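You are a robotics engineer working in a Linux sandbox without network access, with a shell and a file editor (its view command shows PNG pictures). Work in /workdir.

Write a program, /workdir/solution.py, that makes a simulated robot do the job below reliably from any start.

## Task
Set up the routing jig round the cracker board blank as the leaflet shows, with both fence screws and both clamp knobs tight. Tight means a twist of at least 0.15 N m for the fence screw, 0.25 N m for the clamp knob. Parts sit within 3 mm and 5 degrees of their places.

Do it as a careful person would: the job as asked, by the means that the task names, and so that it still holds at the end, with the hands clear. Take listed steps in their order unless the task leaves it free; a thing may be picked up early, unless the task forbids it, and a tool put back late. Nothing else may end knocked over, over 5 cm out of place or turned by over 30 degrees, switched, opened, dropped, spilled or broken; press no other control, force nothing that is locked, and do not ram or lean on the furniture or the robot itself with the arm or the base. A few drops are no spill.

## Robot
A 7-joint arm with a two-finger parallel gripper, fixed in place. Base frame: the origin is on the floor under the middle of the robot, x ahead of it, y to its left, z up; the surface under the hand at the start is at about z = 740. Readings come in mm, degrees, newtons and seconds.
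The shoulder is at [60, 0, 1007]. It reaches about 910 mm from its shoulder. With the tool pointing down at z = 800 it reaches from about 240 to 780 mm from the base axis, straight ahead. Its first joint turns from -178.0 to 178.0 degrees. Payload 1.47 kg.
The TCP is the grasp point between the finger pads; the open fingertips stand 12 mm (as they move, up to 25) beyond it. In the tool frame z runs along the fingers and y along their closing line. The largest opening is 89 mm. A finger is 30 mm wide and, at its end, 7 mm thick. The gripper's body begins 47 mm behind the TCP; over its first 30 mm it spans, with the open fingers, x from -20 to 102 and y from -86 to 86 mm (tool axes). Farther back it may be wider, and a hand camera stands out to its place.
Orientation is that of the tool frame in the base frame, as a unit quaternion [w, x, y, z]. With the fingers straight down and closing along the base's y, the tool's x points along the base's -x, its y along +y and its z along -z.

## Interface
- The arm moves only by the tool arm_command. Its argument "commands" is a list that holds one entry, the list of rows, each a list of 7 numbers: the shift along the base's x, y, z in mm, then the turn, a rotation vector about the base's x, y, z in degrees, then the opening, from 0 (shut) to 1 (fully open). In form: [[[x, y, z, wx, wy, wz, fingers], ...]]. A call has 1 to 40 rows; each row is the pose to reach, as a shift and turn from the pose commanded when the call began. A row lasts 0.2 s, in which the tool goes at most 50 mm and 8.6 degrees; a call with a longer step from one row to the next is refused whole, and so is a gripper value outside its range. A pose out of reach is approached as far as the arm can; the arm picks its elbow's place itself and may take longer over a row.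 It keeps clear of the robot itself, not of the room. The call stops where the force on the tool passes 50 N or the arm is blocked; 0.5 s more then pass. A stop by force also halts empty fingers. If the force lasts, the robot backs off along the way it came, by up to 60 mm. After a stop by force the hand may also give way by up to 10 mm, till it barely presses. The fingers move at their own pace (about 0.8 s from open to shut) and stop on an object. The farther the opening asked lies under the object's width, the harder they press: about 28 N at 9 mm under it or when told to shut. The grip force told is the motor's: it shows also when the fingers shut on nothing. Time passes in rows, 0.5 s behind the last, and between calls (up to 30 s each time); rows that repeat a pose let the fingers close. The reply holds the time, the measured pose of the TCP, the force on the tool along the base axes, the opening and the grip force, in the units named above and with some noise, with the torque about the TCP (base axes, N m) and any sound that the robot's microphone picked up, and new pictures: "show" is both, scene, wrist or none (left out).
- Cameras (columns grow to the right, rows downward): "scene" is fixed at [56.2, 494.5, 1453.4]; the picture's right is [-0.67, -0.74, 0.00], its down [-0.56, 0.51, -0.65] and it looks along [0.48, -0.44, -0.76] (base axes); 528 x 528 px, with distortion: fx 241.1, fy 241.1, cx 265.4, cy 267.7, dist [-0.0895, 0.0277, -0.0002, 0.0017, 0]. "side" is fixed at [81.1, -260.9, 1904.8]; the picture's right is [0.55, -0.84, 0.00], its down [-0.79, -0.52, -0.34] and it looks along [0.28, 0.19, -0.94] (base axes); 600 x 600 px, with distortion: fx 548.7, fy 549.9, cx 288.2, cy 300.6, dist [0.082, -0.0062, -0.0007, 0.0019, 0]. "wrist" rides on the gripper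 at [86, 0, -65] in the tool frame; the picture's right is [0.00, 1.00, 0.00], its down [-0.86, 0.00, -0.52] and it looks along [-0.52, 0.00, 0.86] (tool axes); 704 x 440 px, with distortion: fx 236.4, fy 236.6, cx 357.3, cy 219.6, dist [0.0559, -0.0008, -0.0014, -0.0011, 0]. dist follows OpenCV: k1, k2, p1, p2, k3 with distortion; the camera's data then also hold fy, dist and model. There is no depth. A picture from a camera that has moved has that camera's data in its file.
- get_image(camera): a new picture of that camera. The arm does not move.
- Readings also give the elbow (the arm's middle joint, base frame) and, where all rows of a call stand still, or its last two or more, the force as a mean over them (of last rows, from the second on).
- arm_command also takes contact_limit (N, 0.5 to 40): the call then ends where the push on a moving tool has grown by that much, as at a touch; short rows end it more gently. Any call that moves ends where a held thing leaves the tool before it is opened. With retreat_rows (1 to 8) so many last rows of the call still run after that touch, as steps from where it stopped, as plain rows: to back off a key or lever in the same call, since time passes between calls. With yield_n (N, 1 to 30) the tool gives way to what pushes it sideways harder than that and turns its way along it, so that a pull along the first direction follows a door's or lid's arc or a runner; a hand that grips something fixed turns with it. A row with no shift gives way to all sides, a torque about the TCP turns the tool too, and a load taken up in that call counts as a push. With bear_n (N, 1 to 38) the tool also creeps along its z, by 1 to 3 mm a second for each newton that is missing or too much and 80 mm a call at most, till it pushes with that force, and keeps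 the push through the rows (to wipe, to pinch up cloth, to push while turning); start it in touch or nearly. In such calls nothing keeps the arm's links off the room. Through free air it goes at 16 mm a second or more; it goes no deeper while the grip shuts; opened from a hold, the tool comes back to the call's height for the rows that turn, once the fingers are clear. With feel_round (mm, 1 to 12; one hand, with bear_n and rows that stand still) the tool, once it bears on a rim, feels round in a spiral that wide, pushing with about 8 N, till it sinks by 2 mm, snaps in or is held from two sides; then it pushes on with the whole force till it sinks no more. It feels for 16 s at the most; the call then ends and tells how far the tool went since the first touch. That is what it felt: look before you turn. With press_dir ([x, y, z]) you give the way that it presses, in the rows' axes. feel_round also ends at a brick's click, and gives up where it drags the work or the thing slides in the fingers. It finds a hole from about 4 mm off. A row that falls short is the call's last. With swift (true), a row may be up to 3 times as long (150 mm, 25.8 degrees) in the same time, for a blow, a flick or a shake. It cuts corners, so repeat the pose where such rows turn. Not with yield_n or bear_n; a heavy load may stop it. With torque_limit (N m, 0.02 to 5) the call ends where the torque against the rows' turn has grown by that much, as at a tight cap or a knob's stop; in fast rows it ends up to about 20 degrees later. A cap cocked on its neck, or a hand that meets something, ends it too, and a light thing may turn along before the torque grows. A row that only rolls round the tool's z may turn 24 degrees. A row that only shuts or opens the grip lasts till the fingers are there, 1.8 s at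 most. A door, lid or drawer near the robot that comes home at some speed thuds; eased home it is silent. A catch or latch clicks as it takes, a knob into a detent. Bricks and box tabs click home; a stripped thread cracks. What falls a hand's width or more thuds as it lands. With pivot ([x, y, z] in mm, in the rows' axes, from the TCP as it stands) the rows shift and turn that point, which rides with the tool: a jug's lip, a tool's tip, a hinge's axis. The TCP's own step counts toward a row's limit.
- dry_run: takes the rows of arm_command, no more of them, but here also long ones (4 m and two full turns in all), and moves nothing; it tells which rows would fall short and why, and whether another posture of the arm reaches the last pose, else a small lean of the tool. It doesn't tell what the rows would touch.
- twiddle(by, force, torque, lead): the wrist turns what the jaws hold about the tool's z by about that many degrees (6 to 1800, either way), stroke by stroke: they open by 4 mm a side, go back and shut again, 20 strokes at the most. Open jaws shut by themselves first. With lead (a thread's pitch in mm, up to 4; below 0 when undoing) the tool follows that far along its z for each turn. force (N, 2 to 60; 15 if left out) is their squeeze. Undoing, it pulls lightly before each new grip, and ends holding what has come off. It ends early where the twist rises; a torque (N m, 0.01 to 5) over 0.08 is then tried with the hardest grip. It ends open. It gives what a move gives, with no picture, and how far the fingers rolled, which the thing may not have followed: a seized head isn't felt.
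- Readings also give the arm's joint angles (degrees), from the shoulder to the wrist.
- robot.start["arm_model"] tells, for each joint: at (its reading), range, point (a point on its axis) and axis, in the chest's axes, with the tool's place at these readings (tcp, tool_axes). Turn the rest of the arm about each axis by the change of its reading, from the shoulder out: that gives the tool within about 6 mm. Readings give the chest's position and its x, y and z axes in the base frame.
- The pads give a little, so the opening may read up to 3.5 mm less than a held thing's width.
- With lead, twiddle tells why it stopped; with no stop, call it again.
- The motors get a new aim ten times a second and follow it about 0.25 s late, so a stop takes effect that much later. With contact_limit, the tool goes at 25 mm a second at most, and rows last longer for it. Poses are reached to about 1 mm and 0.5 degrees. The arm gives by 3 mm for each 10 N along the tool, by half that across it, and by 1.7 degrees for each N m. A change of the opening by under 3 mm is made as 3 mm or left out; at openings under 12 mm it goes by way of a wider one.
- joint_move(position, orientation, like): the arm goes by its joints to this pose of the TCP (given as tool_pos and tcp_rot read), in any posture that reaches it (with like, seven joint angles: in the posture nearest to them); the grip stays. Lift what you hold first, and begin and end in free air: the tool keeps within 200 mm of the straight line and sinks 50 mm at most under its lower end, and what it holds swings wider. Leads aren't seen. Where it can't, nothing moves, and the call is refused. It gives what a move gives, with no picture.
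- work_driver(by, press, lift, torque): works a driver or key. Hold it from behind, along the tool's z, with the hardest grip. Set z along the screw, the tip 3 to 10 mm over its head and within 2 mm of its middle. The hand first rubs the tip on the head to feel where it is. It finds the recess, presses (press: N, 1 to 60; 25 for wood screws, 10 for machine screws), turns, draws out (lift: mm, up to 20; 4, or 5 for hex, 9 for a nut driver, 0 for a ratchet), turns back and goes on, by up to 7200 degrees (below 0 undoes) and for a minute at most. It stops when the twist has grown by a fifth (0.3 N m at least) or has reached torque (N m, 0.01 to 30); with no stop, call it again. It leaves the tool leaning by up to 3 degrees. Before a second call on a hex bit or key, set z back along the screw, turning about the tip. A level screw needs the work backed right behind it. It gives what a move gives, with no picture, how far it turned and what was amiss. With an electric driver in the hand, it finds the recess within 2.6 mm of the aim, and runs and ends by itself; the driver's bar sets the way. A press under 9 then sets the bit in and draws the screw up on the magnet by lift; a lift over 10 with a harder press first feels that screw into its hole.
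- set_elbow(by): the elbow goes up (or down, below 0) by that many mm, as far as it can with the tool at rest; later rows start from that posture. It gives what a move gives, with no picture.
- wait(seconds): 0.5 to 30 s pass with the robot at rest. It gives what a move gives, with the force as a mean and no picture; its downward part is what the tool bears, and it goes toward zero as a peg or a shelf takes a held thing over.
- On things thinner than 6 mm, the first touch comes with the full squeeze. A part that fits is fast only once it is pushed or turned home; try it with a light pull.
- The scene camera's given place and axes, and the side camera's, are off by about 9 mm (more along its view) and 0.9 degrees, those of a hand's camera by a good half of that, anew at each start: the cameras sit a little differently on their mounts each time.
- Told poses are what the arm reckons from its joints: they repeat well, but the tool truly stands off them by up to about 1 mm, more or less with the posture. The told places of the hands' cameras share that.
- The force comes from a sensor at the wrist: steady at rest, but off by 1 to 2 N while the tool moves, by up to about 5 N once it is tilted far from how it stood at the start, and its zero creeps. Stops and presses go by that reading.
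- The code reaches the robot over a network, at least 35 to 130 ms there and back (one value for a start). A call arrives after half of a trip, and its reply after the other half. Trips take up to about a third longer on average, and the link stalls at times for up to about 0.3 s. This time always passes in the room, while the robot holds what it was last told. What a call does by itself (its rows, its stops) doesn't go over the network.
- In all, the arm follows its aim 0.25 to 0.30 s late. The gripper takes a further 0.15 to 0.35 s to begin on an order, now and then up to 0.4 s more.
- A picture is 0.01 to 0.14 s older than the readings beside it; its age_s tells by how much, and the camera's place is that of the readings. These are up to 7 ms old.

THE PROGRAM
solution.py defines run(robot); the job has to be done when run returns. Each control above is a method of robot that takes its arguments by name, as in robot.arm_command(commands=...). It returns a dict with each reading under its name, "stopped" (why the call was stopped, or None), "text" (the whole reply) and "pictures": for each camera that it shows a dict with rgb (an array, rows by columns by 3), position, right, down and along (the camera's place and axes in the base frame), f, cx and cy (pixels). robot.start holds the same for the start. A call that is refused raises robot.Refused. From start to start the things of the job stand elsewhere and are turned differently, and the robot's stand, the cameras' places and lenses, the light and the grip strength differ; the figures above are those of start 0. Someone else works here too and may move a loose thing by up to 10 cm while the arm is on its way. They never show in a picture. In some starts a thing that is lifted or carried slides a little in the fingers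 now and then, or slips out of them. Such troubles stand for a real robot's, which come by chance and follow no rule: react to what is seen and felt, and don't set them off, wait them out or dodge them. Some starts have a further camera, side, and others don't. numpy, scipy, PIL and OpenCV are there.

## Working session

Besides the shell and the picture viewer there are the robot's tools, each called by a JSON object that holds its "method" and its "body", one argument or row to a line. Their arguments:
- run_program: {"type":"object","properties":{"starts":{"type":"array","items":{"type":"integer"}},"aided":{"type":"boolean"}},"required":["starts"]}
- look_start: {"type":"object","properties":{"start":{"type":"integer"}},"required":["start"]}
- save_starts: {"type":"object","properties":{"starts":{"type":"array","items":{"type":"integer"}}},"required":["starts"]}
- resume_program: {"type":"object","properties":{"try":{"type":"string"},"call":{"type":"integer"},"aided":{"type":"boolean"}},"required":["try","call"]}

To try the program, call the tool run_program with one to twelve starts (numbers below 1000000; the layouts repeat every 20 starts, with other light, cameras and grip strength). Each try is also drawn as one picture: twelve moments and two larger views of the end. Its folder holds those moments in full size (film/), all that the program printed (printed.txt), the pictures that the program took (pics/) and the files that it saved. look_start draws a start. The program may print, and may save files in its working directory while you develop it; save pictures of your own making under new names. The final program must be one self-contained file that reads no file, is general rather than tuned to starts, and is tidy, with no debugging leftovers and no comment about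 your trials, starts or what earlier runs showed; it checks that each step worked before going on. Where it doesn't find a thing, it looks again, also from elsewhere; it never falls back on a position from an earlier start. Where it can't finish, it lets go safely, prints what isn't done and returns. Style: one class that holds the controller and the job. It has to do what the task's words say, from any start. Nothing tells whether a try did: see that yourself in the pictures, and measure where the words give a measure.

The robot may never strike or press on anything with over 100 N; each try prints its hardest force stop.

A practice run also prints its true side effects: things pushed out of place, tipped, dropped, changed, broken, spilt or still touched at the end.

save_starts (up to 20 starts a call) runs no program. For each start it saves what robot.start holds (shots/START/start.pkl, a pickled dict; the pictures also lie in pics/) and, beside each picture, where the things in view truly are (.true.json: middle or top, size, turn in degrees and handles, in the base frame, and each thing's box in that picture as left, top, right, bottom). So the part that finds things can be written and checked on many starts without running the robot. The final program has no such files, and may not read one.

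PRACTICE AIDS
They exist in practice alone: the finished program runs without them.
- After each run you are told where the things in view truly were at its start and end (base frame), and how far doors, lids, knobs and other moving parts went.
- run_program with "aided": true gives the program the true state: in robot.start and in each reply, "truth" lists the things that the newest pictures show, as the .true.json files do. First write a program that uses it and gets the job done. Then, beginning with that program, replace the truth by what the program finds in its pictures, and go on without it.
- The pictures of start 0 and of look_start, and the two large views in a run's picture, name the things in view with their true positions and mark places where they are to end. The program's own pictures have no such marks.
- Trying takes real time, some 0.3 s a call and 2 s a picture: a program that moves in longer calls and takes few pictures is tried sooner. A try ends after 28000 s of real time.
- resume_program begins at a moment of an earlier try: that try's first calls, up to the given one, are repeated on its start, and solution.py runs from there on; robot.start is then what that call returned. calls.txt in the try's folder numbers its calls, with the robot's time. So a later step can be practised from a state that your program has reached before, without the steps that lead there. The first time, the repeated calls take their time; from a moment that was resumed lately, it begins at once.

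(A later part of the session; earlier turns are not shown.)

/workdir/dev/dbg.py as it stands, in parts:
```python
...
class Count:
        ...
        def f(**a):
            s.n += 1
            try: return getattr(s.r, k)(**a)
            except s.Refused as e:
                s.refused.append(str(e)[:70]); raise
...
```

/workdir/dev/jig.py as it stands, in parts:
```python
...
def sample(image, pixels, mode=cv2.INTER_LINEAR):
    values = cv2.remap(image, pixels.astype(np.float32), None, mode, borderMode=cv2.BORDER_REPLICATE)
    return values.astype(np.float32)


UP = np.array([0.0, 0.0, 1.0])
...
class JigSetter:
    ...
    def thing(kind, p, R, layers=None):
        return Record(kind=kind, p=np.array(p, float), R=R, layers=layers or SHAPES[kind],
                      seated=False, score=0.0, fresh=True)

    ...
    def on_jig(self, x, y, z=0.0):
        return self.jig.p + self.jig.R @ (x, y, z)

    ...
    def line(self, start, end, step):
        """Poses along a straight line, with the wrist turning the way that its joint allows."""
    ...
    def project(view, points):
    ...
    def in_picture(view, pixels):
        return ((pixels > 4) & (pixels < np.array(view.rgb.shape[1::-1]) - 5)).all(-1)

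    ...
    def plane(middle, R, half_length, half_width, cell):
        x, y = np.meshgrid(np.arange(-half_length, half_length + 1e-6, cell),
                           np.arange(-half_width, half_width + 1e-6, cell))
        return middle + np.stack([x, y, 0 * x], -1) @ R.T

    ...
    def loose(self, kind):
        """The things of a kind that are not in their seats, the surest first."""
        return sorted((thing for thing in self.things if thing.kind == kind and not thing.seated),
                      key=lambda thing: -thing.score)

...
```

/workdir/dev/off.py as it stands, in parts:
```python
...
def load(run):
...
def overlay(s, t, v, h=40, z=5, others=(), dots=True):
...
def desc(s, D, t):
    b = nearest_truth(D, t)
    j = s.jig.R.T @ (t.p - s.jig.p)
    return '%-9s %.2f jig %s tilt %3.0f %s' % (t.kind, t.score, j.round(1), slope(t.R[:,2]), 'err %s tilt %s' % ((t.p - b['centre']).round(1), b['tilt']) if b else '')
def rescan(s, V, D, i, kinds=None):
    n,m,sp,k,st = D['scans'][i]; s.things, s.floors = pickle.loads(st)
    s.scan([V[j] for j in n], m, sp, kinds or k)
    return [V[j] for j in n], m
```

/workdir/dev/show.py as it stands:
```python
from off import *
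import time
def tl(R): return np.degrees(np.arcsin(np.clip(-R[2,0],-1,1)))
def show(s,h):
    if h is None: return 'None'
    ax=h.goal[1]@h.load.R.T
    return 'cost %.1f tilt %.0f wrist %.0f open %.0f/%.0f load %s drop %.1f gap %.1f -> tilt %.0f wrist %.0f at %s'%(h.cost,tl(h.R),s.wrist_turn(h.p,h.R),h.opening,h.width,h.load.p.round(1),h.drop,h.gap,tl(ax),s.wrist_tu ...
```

```bash
cd /workdir/dev; cat > o44.py <<'E'
from show import *
rows=[]
for run,k in (('024_start210',7),('024_start219',10),('024_start214',14),('024_start208',17),('024_start214',8),('024_start202',9)):
    s,V,D=load(run); vs,m=rescan(s,V,D,k,['key'])
    o=[o for v in vs for o in v.truth if 'key' in o['name']][0]; c=np.array(o['centre'])
    print(run,k,[desc(s,D,t)[:50] for t in s.loose('key')],'truth',s.jig.R.T@(c-s.jig.p),{k:o[k] for k in o if k not in('name','centre','box')})
    t=(s.loose('key') or [s.thing('key',c,np.eye(3))])[0]
    rows.append(np.vstack([overlay(s,t,v,70,1.5,dots=bool(s.loose('key'))) for v in vs[:3]]))
cv2.imwrite('/tmp/f.png',np.hstack(rows)[...,::-1])
E
python o44.py
```

```text
024_start210 7 [] truth [   0.69 -101.67   12.67] {'size': [76.0, 20.0, 96.0], 'yaw': 178.0, 'tilt': 52, 'foot_top_z': [712.0, 831.0]}
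024_start219 10 ['key       0.28 jig [72.6 60.1 38. ] tilt 176 err ['] truth [30.43 62.76 58.27] {'size': [76.0, 20.0, 96.0], 'yaw': 32.0, 'tilt': 90, 'foot_top_z': [780.0, 856.0]}
024_start214 14 ['key       0.34 jig [565.7  24.9  -2. ] tilt 180 er'] truth [572.69  25.04  33.23] {'size': [76.0, 20.0, 96.0], 'yaw': -112.0, 'tilt': 170, 'foot_top_z': [739.0, 847.0]}
024_start208 17 ['key       0.39 jig [556.5  42.6  -4. ] tilt  94 er'] truth [561.83  43.47  35.41] {'size': [76.0, 20.0, 96.0], 'yaw': 63.0, 'tilt': 168, 'foot_top_z': [739.0, 849.0]}
024_start214 8 ['key       0.58 jig [ 34.5 -76.   10.4] tilt  94 er'] truth [ -2.28 -66.1   10.23] {'size': [76.0, 20.0, 96.0], 'yaw': -14.0, 'tilt': 90, 'foot_top_z': [760.0, 780.0]}
024_start202 9 ['key       0.67 jig [  19.3 -197.5  -11. ] tilt 180'] truth [  19.71 -198.26   27.92] {'size': [76.0, 20.0, 96.0], 'yaw': 55.0, 'tilt': 180, 'foot_top_z': [740.0, 836.0]}
```

View /tmp/f.png

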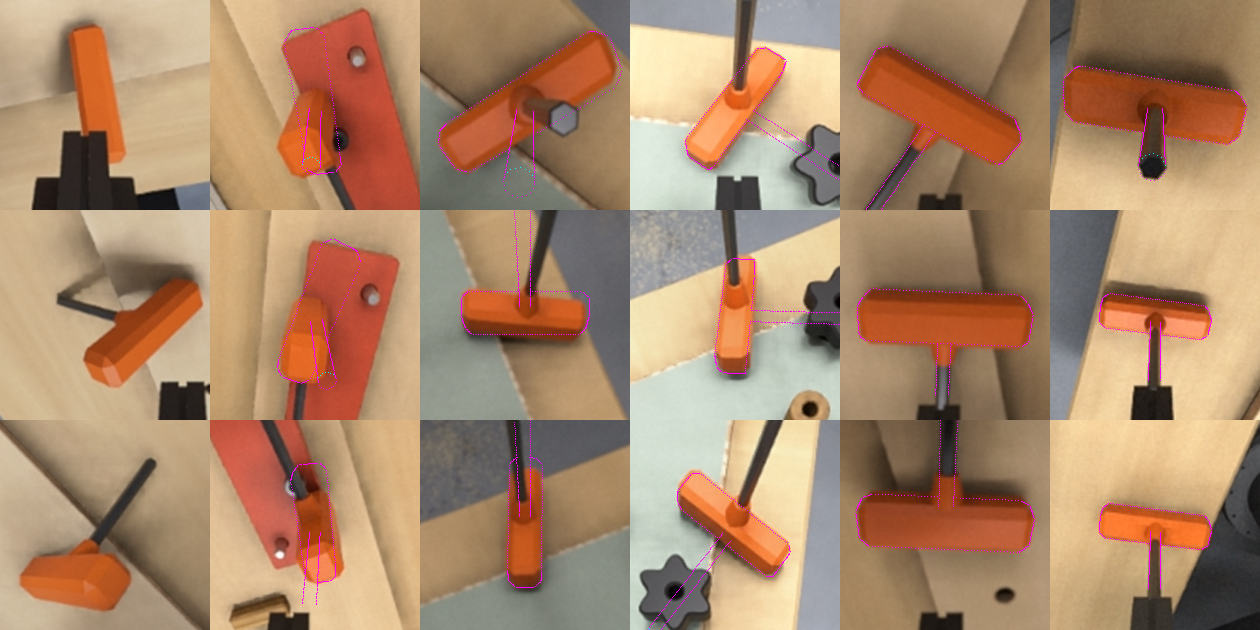

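```bash
cd /workdir/dev; cat > o45.py <<'E'
from show import *
import glob
img=np.full((600,900,3),255,np.uint8)
def put(r,b,c):
    for x,y in zip(r,b):
        u,v=int((x+0.1)*600),int((0.4-y)*300)
        if 0<=u<900 and 0<=v<600: img[v,u]=c
for run in sorted(glob.glob('/workdir/runs/02[34]_*')):
    run=run.split('/')[-1]; s,V,D=load(run); s.things,s.floors=pickle.loads(D['scans'][1][4])
    ks=s.loose('key'); fe=s.loose('fence'); bl=s.loose('blank')
    seated=s.thing('fence',s.on_jig(0,43.5,10),s.jig.R)
    idx=D['scans'][0][0]; later=[i for n,kind,pose,st in D['seens'] if kind in('screw','fence') for i in (n,n+1)][:6]
    kv=[i for sc in D['scans'][1:] if np.linalg.norm(sc[1]-ks[0].p)<5 for i in sc[0]][:3] if ks else []
    for things,ids,col in ((ks,idx+kv,(255,120,0)),([seated],later,(200,0,200)),(bl,idx,(0,150,0))):
        for t in things[:1]:
            L,W=t.layers[0][2][2:4]; top=9 if t.kind=='key' else 10
            P=s.plane(t.p+top*UP,t.R,L-7,W-7 if t.kind!='key' else 3,4 if t.kind=='key' else 9).reshape(-1,3)
            if t.kind=='key': P=np.vstack([P,P-9*UP])
            for i in ids:
                v=V[i]; px=s.project(v,P); ok=s.in_picture(v,px)&(sample(v.open,px[None])[0]>0)&(np.linalg.norm(P-v.eye,axis=1)<450)
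                if ok.sum()<3: continue
                logs=np.log(sample(cv2.GaussianBlur(v.rgb.astype(np.float32),(0,0),0.7),px[ok][None])[0]+6)
                put(logs[:,0]-logs[:,1]-s.cast[0],logs[:,2]-logs[:,1]-s.cast[1],col)
for x in np.arange(0,1.4,0.2): cv2.line(img,(int((x+.1)*600),0),(int((x+.1)*600),600),(200,200,200)); cv2.putText(img,'%.1f'%x,(int((x+.1)*600),590),0,0.4,(0,0,0))
for y in np.arange(0.2,-1.6,-0.2): cv2.line(img,(0,int((.4-y)*300)),(900,int((.4-y)*300)),(200,200,200)); cv2.putText(img,'%.1f'%y,(0,int((.4-y)*300)),0,0.4,(0,0,0))
cv2.imwrite('/tmp/f.png',img[...,::-1])
E
python o45.py
```

```text
Traceback (most recent call last):
  File "/workdir/dev/o45.py", line 20, in <module>
    v=V[i]; px=s.project(v,P); ok=s.in_picture(v,px)&(sample(v.open,px[None])[0]>0)&(np.linalg.norm(P-v.eye,axis=1)<450)
      ~^^^
  File "/workdir/dev/off.py", line 21, in __getitem__
    v = Record(**D['log'][i]); v.rgb = (v.rgb if 'rgb' in D['log'][i] else cv2.imread(files[i])[..., ::-1]).astype(np.uint8); s.aim(v); s.prepare(v); self.c[i] = v
                 ~~~~~~~~^^^
IndexError: list index out of range
```

View /tmp/f.png

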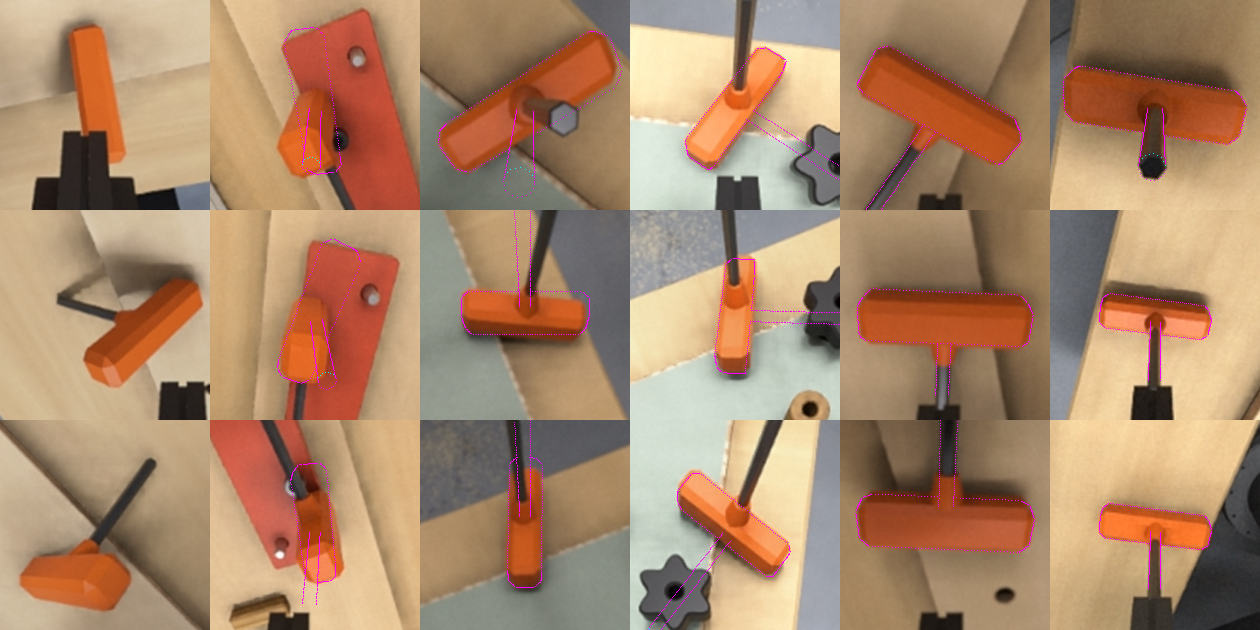

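```bash
cd /workdir; ls; ls dev | head -100; wc -l dev/jig.py; cat dev/mk.sh; cat dev/ed.py
```

```text
__pycache__
all_truth.txt
dev
pics
runs
shots
solution.py
start0
bamap.py
base.py
cal.pkl
cal1.py
cal2.py
cam.py
collect.py
collect2.py
dbg.py
ds.py
ed.py
ev.sh
fit.pkl
jig.py
jig_v1.py
jig_v2.py
jig_v3.py
jig_v4.py
jig_v5.py
kin.py
m.py
mk.sh
mock.py
o1.py
o10.py
o11.py
o12.py
o13.py
o14.py
o15.py
o16.py
o17.py
o18.py
o19.py
o2.py
o20.py
o21.py
o22.py
o23.py
o24.py
o25.py
o26.py
o27.py
o28.py
o29.py
o3.py
o30.py
o31.py
o32.py
o33.py
o34.py
o35.py
o36.py
o37.py
o38.py
o39.py
o4.py
o40.py
o41.py
o42.py
o43.py
o44.py
o45.py
o5.py
o6.py
o7.py
o8.py
o9.py
off.py
p1.py
p2.py
p3.py
p4.py
run_look.py
show.py
t1.py
t2.py
t3.py
t4.py
t5.py
t6.py
x1.py
1749 dev/jig.py
#!/bin/sh
cd /workdir; cat dev/jig.py dev/dbg.py $1 > solution.py; python -m py_compile solution.py
class Ed:
    def __init__(s, f='/workdir/dev/jig.py'): s.f=f; s.s=open(f).read()
    def rep(s,a,b,n=1):
        assert s.s.count(a)==n, (s.s.count(a), a)
        s.s=s.s.replace(a,b)
    def meth(s,name,new):
        "replace a whole method"
        import re
        m=re.search(r'\n    def %s\(.*?(?=\n\n    (?:def |@|# ---|patience)|\n\n\n)'%name, s.s, re.S); assert m, name
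        s.s=s.s[:m.start()]+('\n'+new.strip('\n') if new else '')+s.s[m.end()+(0 if new else 1):]
    def save(s):
        compile(s.s,s.f,'exec'); open(s.f,'w').write(s.s)
```

```bash
cd /workdir; sed -n 1,420p dev/jig.py
```

```text
"""Set up the routing jig round the cracker board blank, in the order of the leaflet.

The hand camera finds the jig's base by its holes and is calibrated on them. Each part is
proposed by its colour, measured by fitting the edges of its model in several views, taken
with a planned grip, felt into its seat and checked there by eye. Lengths are in mm and
angles in degrees. The jig's frame has its origin in the middle of the base's top, x along
the base and y away from the robot.
"""
import itertools
from types import SimpleNamespace as Record

import cv2
import numpy as np
from scipy import ndimage
from scipy.optimize import least_squares
from scipy.spatial import ConvexHull
from scipy.spatial.transform import Rotation


def disc(radius, x=0, y=0, lobes=0):
    """An outline as (x, y, half length, half width, corner radius, height of six lobes)."""
    return x, y, radius, radius, radius, lobes


def slab(length, width, corner=0, x=0, y=0):
    return x, y, length / 2, width / 2, corner, 0


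def turn(axis, angle):
    return Rotation.from_euler(axis, angle, degrees=True).as_matrix()


def rotvec(matrix):
    return Rotation.from_matrix(matrix).as_rotvec(degrees=True)


def rotation(vector):
    return Rotation.from_rotvec(vector, degrees=True).as_matrix()


def angle_between(first, second):
    return np.linalg.norm(rotvec(first @ second.T))


def wrap(angle, period=360):
    return (angle + period / 2) % period - period / 2


def bearing(vector):
    return np.degrees(np.arctan2(vector[1], vector[0]))


def slope(vector):
    """The angle of a unit vector from the vertical."""
    return np.degrees(np.arccos(np.clip(vector[2], -1, 1)))


def ramp(value, zero, one):
    return np.clip((value - zero) / (one - zero), 0, 1)


def sample(image, pixels, mode=cv2.INTER_LINEAR):
    values = cv2.remap(image, pixels.astype(np.float32), None, mode, borderMode=cv2.BORDER_REPLICATE)
    return values.astype(np.float32)


UP = np.array([0.0, 0.0, 1.0])
DOWNWARD = np.diag([1.0, -1.0, -1.0])
FULL_OPENING = 89.0
GRIP_TILTS = (0, -10, 10, -20, 20, -30, 30, -38, -45, -50, -55, -59, -63)
NEAR_GROUND = 2.2  # fingers that are to come this near the ground feel for it first
THREAD_PITCH = 1.25
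KEY_LENGTH = 87.0  # from the middle of the hex key's handle to its tip
KEY_CORNERS = np.array([(a * x, b * y, z) for a, b in itertools.product((-1, 1), repeat=2)
                        for x, y, z in ((38, 6, -9), (34, 10, -9), (38, 6, 5), (34, 10, 5), (34, 6, 9))])

BASE_HOLES = np.array([(-210, -15, 0), (210, -15, 0), (-148.5, -15, 0), (-90, -55.5, 0),
                       (90, -55.5, 0), (-45, 57, 0), (45, 57, 0)], float)
BASE_HOLE_RADII = (5.4, 5.4, 5.4, 5.4, 5.4, 7.0, 7.0)
# The heights of the table, the parts boards, the base, the blank and the seated template.
LEVELS = (-20, -11, 0, 20, 32)
TABLE_SPAN = (620, 260)  # how far from the base's middle things may lie

# A shape is a stack of layers: (bottom, top, outline, holes...). Parts are gripped by the first.
SHAPES = {
    "fence": [(-10, 10, slab(210, 52, 2), disc(4.5, -85, -12), disc(4.5, 85, -12),
               disc(4.5, -45, 13.5), disc(4.5, 45, 13.5))],
    "blank": [(-10, 10, slab(280, 64, 1))],
    "template": [(-6, 6, slab(280, 113, 5), slab(220, 42, 14, 0, -5.5),
                  disc(4.5, -85, 41), disc(4.5, 85, 41))],
    "bar": [(-8, 8, slab(104, 28, 5), disc(4.4))],
    "knob": [(-1, 13, disc(19.1, lobes=3.3), disc(4.3)), (-13, -1, disc(10.7), disc(4.3))],
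    "post": [(-9.5, 22.5, disc(11)), (-22.5, -9.5, disc(5))],
    "peg": [(-1, 14, disc(7.7)), (-14, -1, disc(5))],
    "screw": [(9, 17, disc(6.3)), (-17, 9, disc(3.6))],
    "socket": [(-6.5, 6.5, disc(11), disc(5))],
    "key": [(-9, 5, slab(76, 20, 6)), (5, 9, slab(68, 12)), (-KEY_LENGTH, -9, disc(3.2))],
    "key holder": [(0, 41, disc(11), disc(5))],
    "spacers": [(-18, -6, slab(280, 113))],
    "leaflet foot": [(0, 2, slab(420, 24))],
    "leaflet": [(0, 305, slab(440, 160, 0, 0, 75))],
    "base": [(-20, 0, slab(464, 190, 10), *(disc(5.4, x, y) for x, y, _ in BASE_HOLES))],
    "fittings": [(0, 66, disc(4, -176, -15)), (0, 66, disc(4, 176, -15)), (0, 35, disc(4, -85, 31.5)),
                 (0, 35, disc(4, 85, 31.5)), (0, 20, slab(18, 50, 0, 149.5, -15))],
    "table": [(-60, -20, slab(3000, 3000))],
    "beside the table": [(-60, 170, slab(400, 2000, 0, -835, 0))],
}

# What is looked for: its colour, how many there are, the turn after which it looks the same
# (0 if it is round), the tilts at which it can rest, and the step of the search in yaw.
LOOKS = {
    "fence": Record(tint="red", count=1, period=360, rests=(0,), step=3),
    "blank": Record(tint="beech", count=1, period=180, rests=(0,), step=3),
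    "template": Record(tint="ply", count=1, period=360, rests=(0,), step=3),
    "key": Record(tint="orange", count=1, period=180, rests=(0, 94, 180), step=10),
    "bar": Record(tint="blue", count=2, period=180, rests=(0,), step=6),
    "knob": Record(tint="dark", count=2, period=60, rests=(0, 55, 90, 180), step=12),
    "post": Record(tint="white", count=2, period=0, rests=(0, 90, 180), step=15),
    "peg": Record(tint="brass", count=3, period=0, rests=(0, 90, 180), step=20),
    "screw": Record(tint="dark", count=2, period=0, rests=(0, 83), step=15),
    "socket": Record(tint="brown", count=7, period=0, rests=(0,), step=360),
    "leaflet foot": Record(tint="paper", count=1, period=180, rests=(0,), step=3),
}
SCANNED = [kind for kind in LOOKS if kind != "leaflet foot"]
DOUBTFUL, SURE = 0.25, 0.42  # scores of a fit

# How a part is handled, in its own frame: the middle (y) and width of what is gripped, the
# height that the fingers must stay above once it rests in its seat, how far it travels from
# first meeting the seat to resting there, and how much of that it may fall when it is let go.
HANDLING = {
    "fence": Record(middle=0, width=52, ledge=-10, travel=35, fall=0),
    "screw": Record(middle=0, width=13, ledge=4, travel=21, fall=12),
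    "peg": Record(middle=0, width=16, ledge=-1, travel=13, fall=8),
    "blank": Record(middle=0, width=64, ledge=10, travel=20, fall=13),
    "template": Record(middle=36, width=41, ledge=-6, travel=15, fall=6),
    "post": Record(middle=0, width=22, ledge=-9.5, travel=13, fall=8),
    "bar": Record(middle=0, width=28, ledge=-20, travel=34, fall=0),
    "knob": Record(middle=0, width=39, ledge=-20, travel=11, fall=0),
    "key": Record(middle=0, width=20, ledge=-40, travel=41, fall=0),
}
# Threaded parts: how far they sink while they are turned home, how far above their middle the
# fingertips stay when they are home, and the twist to end on in N m.
THREADS = {"screw": Record(sink=5, tips=10.3, torque=0.26), "knob": Record(sink=7, tips=-4, torque=0.39)}
PRESSING = {"bear_n": 4.5, "press_dir": [0, 0, -1]}  # how the key bears on a screw

# The leaflet's steps: the kind of part and where the middle of each ends, in the jig's frame.
STEPS = [
    ("fence", [(0, 43.5, 10)]),
    ("screw", [(45, 57, 11), (-45, 57, 11)]),
    ("peg", [(-148.5, -15, 1), (-90, -55.5, 1), (90, -55.5, 1)]),
    ("blank", [(0, -15, 10)]),
    ("template", [(0, -9.5, 26)]),
    ("post", [(-210, -15, 9.5), (210, -15, 9.5)]),
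    ("bar", [(-176, -15, 40), (176, -15, 40)]),
    ("knob", [(-176, -15, 61), (176, -15, 61)]),
]


def tipped(kind, angle):
    """The turn by which a part falls over."""
    return turn("x" if kind == "key" else "y", angle)


def is_long(kind):
    return SHAPES[kind][0][2][2] > 60


def is_lying(part):
    """Whether a round part lies on its side, more or less."""
    return LOOKS[part.kind].period == 0 and abs(part.R[2, 2]) < 0.7


class Stuck(Exception):
    """The job cannot go on."""


class JigSetter:
    """The controller of the arm and the job that it does."""

    def __init__(self, robot):
        self.robot = robot
        self.note(robot.start)
        self.opening = min(self.width / FULL_OPENING, 1.0)
        model, chest = robot.start["arm_model"], np.array(robot.start["chest position"])
        axes = np.array(model["axis"], float)
        self.arm = Record(at=np.array(model["at"]), range=np.array(model["range"]),
                          points=np.array(model["point"]) + chest,
                          axes=axes / np.linalg.norm(axes, axis=1, keepdims=True),
                          tcp=np.array(model["tcp"]) + chest, R=np.array(model["tool_axes"]).T)
        self.shoulder = self.arm.points[1]
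        self.mount = np.zeros(6)  # the hand camera's shift and turn from its told place
        self.cast = None          # the colour of the base, which other colours are judged by
        self.jig = None           # the base, whose pose is the jig's frame
        self.floors = []          # surfaces that things lie on
        self.things = []          # everything else that stands about
        self.held = None          # the part in the hand, posed in the tool's frame
        self.gripped = 0.0        # the opening at which the fingers closed on that part
        self.dead_ends = []       # sightings that a close look did not bear out
        self.bad_holds = []       # grips that did not bring their part to its goal
        self.dice = np.random.default_rng(0)
        self.cache = {}

    # ------------------------------------------------------------------ shapes

    @staticmethod
    def thing(kind, p, R, layers=None):
        return Record(kind=kind, p=np.array(p, float), R=R, layers=layers or SHAPES[kind],
                      seated=False, score=0.0, fresh=True)

    @staticmethod
    def outline_distance(outline, x, y):
        cx, cy, length, width, corner, lobes = outline
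        u, v = abs(x - cx) - length + corner, abs(y - cy) - width + corner
        d = np.hypot(np.maximum(u, 0), np.maximum(v, 0)) + np.minimum(np.maximum(u, v), 0) - corner
        return d + lobes * np.cos(6 * np.arctan2(y, x)) if lobes else d

    def distance(self, thing, points):
        """The signed distance of points from a thing."""
        local = (points - thing.p) @ thing.R
        x, y, z = local[..., 0], local[..., 1], local[..., 2]
        nearest = np.inf
        for bottom, top, outline, *holes in thing.layers:
            side = self.outline_distance(outline, x, y)
            for hole in holes:
                side = np.maximum(side, -self.outline_distance(hole, x, y))
            face = np.maximum(bottom - z, z - top)
            outside = np.hypot(np.maximum(side, 0), np.maximum(face, 0))
            nearest = np.minimum(nearest, outside + np.minimum(np.maximum(side, face), 0))
        return nearest

    def solid(self, kind):
        """Points that fill a part, in its own frame."""
        if ("solid", kind) not in self.cache:
            layers = SHAPES[kind]
            length, width = (layers[0][2][i] + layers[0][2][5] for i in (2, 3))
            step = np.clip(length / 30, 1, 2.5)
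            spans = (-length, length), (-width, width), (layers[-1][0], max(layer[1] for layer in layers))
            axes = [np.linspace(a, b, int((b - a) / step) + 2) for a, b in spans]
            grid = np.stack(np.meshgrid(*axes), -1).reshape(-1, 3)
            self.cache["solid", kind] = grid[self.distance(self.thing(kind, 0, np.eye(3)), grid) < 0.1]
        return self.cache["solid", kind]

    def contour(self, outline):
        """Evenly spaced points on an outline, and its outward normals at and between them."""
        rays = np.exp(1j * np.linspace(0, 2 * np.pi, 4000))
        middle = complex(*outline[:2])
        inner, outer = np.zeros(4000), np.full(4000, outline[2] + outline[3] + 5.0)
        for _ in range(18):
            radius = (inner + outer) / 2
            line = middle + radius * rays
            outside = self.outline_distance(outline, line.real, line.imag) > 0
            inner, outer = np.where(outside, inner, radius), np.where(outside, radius, outer)
        run = np.r_[0, np.cumsum(abs(np.diff(line)))]
        count = int(run[-1] / np.clip(outline[2] / 25, 1, 3))

        def at(shift):
            return np.interp((np.arange(count) + shift) * run[-1] / count, run, line, period=run[-1])

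        chords = [at(shift + 0.2) - at(shift - 0.2) for shift in (0, -0.5, 0.5)]
        return [np.c_[q.real, q.imag, np.zeros(count)] for q in [at(0)] + [-1j * c / abs(c) for c in chords]]

    @staticmethod
    def facet_edges(corners):
        """The edge points of a convex body with flat faces, in the form of edges()."""
        hull, rows = ConvexHull(corners), []
        for face, (ends, others) in enumerate(zip(hull.simplices, hull.neighbors)):
            for index, other in enumerate(others):
                normals = hull.equations[[face, other], :3]
                if face < other and normals[0] @ normals[1] < 0.99:
                    a, b = corners[np.delete(ends, index)]
                    length = np.linalg.norm(b - a)
                    rows += [np.r_[a + (b - a) * run / length, (b - a) / length, normals.ravel(), 0, 0]
                             for run in np.arange(0.8, length - 0.5, 0.6 if length < 20 else 1.5)]
        return np.array(rows)

    def edges(self, kind):
        """A part's edge points: place, tangent, both faces' normals, is a rim, is a hole's."""
        if ("edges", kind) not in self.cache:
            rows = [self.facet_edges(KEY_CORNERS)] if kind == "key" else []
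            for bottom, top, *outlines in SHAPES[kind][2 * len(rows):]:
                for index, outline in enumerate(outlines):
                    points, normal, before, after = self.contour(outline)
                    one, hole = np.ones((len(points), 1)), index > 0
                    for z, face in ((bottom, -UP), (top, UP)):
                        rows.append(np.hstack([points + z * UP, np.cross(UP, normal), one * face,
                                               -normal if hole else normal, one, one * hole]))
                    spacing = np.clip(outline[2] / 25, 1, 3)
                    for z in [] if hole else np.arange(bottom + 1, top - 0.5, spacing):
                        rows.append(np.hstack([points + z * UP, one * UP, before, after, 0 * one, 0 * one]))
            rows = np.vstack(rows)
            beside = rows[:, :3] + 0.3 * (rows[:, 6:9] + rows[:, 9:12])
            self.cache["edges", kind] = rows[self.distance(self.thing(kind, 0, np.eye(3)), beside) > 0.2]
        return self.cache["edges", kind]

    def underside(self, kind, R):
        """How far a part's lowest point lies under its middle."""
        return -(self.edges(kind)[:, :3] @ R[2]).min()

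    @staticmethod
    def tip(width):
        """How far the fingertips stand beyond the TCP."""
        return np.sqrt(55 ** 2 - (width / 2 - 8.5) ** 2) - 30

    def finger_boxes(self, width):
        tip, half = self.tip(width), width / 2
        links = ((15, half, half + 7.5, tip - 18, tip), (15, half, half + 15, tip - 40, tip - 18),
                 (17, half, half + 22, tip - 49, tip - 40), (18, half, half + 33, tip - 67, tip - 49),
                 (20, 0, half + 42, -95, -44))
        return [((-x, x), (side * y0, side * y1), (z0, z1)) for x, y0, y1, z0, z1 in links for side in (1, -1)]

    def hand(self, width):
        """Points on the hand in the tool's frame, each with the room that it should keep."""
        key = "hand", round(width)
        if key not in self.cache:
            boxes = self.finger_boxes(round(width)) + [
                ((-22, 22), (-52, 52), (-77, -47)), ((-38, 38), (-52, 52), (-150, -77)),
                ((20, 103), (-25, 25), (-110, -47)), ((-50, 50), (-50, 50), (-300, -150))]
            steps = (4, 4, 6, 6, 7, 7, 9, 9, 9, 9, 9, 10, 9, 25)
            rooms = (0, 0, 1.5, 1.5, 2.5, 2.5, 4, 4, 4, 4, 4, 6, 6, 15)
            rows = []
            for box, step, room in zip(boxes, steps, rooms):
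                axes = [np.linspace(a, b, int(abs(b - a) / step) + 2) for a, b in box]
                grid = np.stack(np.meshgrid(*axes), -1).reshape(-1, 3)
                skin = grid[(abs(grid[:, :, None] - np.array(box)) < 1e-6).any((1, 2))]
                rows.append(np.c_[skin, np.full(len(skin), room)])
            self.cache[key] = np.vstack(rows)
        return self.cache[key]

    def room(self, p, R, width, things, load=None):
        """The least spare room between the hand, with its load, and the things."""
        body = self.hand(width)
        if load is not None:
            points = load.p + self.solid(load.kind)[::7] @ load.R.T
            body = np.vstack([body, np.c_[points, np.zeros(len(points))]])
        points, least = p + body[:, :3] @ R.T, 50.0
        middle = p - 60 * R[:, 2]
        for thing in things:
            if self.distance(thing, middle) < 260:
                least = min(least, (self.distance(thing, points) - body[:, 3]).min())
        return least

    def top(self, part):
        return part.p[2] + self.underside(part.kind, -part.R)

    def rise_over(self, part, p, R, width):
        """How far the hand has to rise from a pose to stand well clear above a part."""
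        return max(self.top(part) + 22 - (p + self.hand(width)[:, :3] @ R.T)[:, 2].min(), 30)

    def on_jig(self, x, y, z=0.0):
        return self.jig.p + self.jig.R @ (x, y, z)

    # ------------------------------------------------------------------ the arm

    def note(self, reply):
        self.reply = reply
        self.p = np.array(reply["tool_pos"], float)
        self.R = Rotation.from_quat(np.roll(reply["tcp_rot"], -1)).as_matrix()
        self.joints = np.array(reply["joint angles"], float)
        self.width = reply["width"]
        self.force = np.array(reply["wrist_force"], float)
        return reply

    def forward(self, joints):
        """The tool's pose and Jacobian at these joint angles."""
        turns = Rotation.from_rotvec(self.arm.axes * (joints - self.arm.at)[:, None], degrees=True)
        R, shift, axes, points = np.eye(3), np.zeros(3), [], []
        for axis, point, step in zip(self.arm.axes, self.arm.points, turns.as_matrix()):
            axes.append(R @ axis)
            points.append(R @ point + shift)
            shift, R = shift + R @ (point - step @ point), R @ step
        p, axes = R @ self.arm.tcp + shift, np.array(axes)
        return p, R @ self.arm.R, np.vstack([np.cross(axes, p - points).T, 200 * axes.T])

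    @staticmethod
    def attitude(yaw, tilt):
        """The tool pointing down with its camera toward yaw; a tilt above 0 lowers the camera."""
        return turn("z", yaw) @ turn("y", tilt) @ DOWNWARD

    @staticmethod
    def tilted(across, tilt):
        """The tool pointing down with its fingers closing along a line, and tilted about that line."""
        ahead = np.cross(across, UP) / np.linalg.norm(across[:2])
        return np.column_stack([ahead, across, np.cross(ahead, across)]) @ turn("y", tilt) @ DOWNWARD

    def wrist_turn(self, p, R):
        """The tool's yaw, counted from the direction in which the arm reaches out."""
        return wrap(bearing(R[:, 1]) + 90 - bearing(p - self.shoulder))

    def inverse(self, p, R):
        """The joint angles for a pose with the elbow up, or None if it is out of easy reach."""
        joints = np.array([bearing(p - self.shoulder), 0, 0, 110, 0, 70, -self.wrist_turn(p, R)])
        free = [0, 1, 3, 4, 5, 6]
        for _ in range(15):
            at, axes, jacobian = self.forward(joints)
            error = np.r_[p - at, 200 * np.radians(rotvec(R @ axes.T))]
            if np.linalg.norm(error) < 0.5:
                low = self.arm.range[:, 0] + (10, 10, 0, 24, 10, 103, 20)
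                high = self.arm.range[:, 1] - (10, 10, 0, 9, 10, 10, 20)
                return joints if ((low < joints) & (joints < high)).all() else None
            jacobian = jacobian[:, free]
            step = np.degrees(np.linalg.solve(jacobian.T @ jacobian + 25 * np.eye(6), jacobian.T @ error))
            joints[free] += step * min(1, 30 / abs(step).max())
        return None

    def follow(self, poses, **options):
        """Runs through poses, one to a row; tells whether the last one was reached."""
        size = 40 if "contact_limit" in options else 20
        for first in range(0, len(poses), size):
            part = poses[first:first + size]
            rows = [[float(n) for n in (*(p - self.p), *rotvec(R @ self.R.T), self.opening)] for p, R in part]
            self.note(self.robot.arm_command(commands=[rows], **options))
            if self.reply["stopped"] or np.linalg.norm(self.p - part[-1][0]) > 4:
                return False
        return True

    def line(self, start, end, step):
        """Poses along a straight line, with the wrist turning the way that its joint allows."""
        (p0, R0), (p1, R1) = start, end
        yaw0, yaw1 = (bearing(p - self.shoulder) + self.wrist_turn(p, R) for p, R in (start, end))
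        if np.linalg.norm(rotvec(R1 @ R0.T)) < 20:
```

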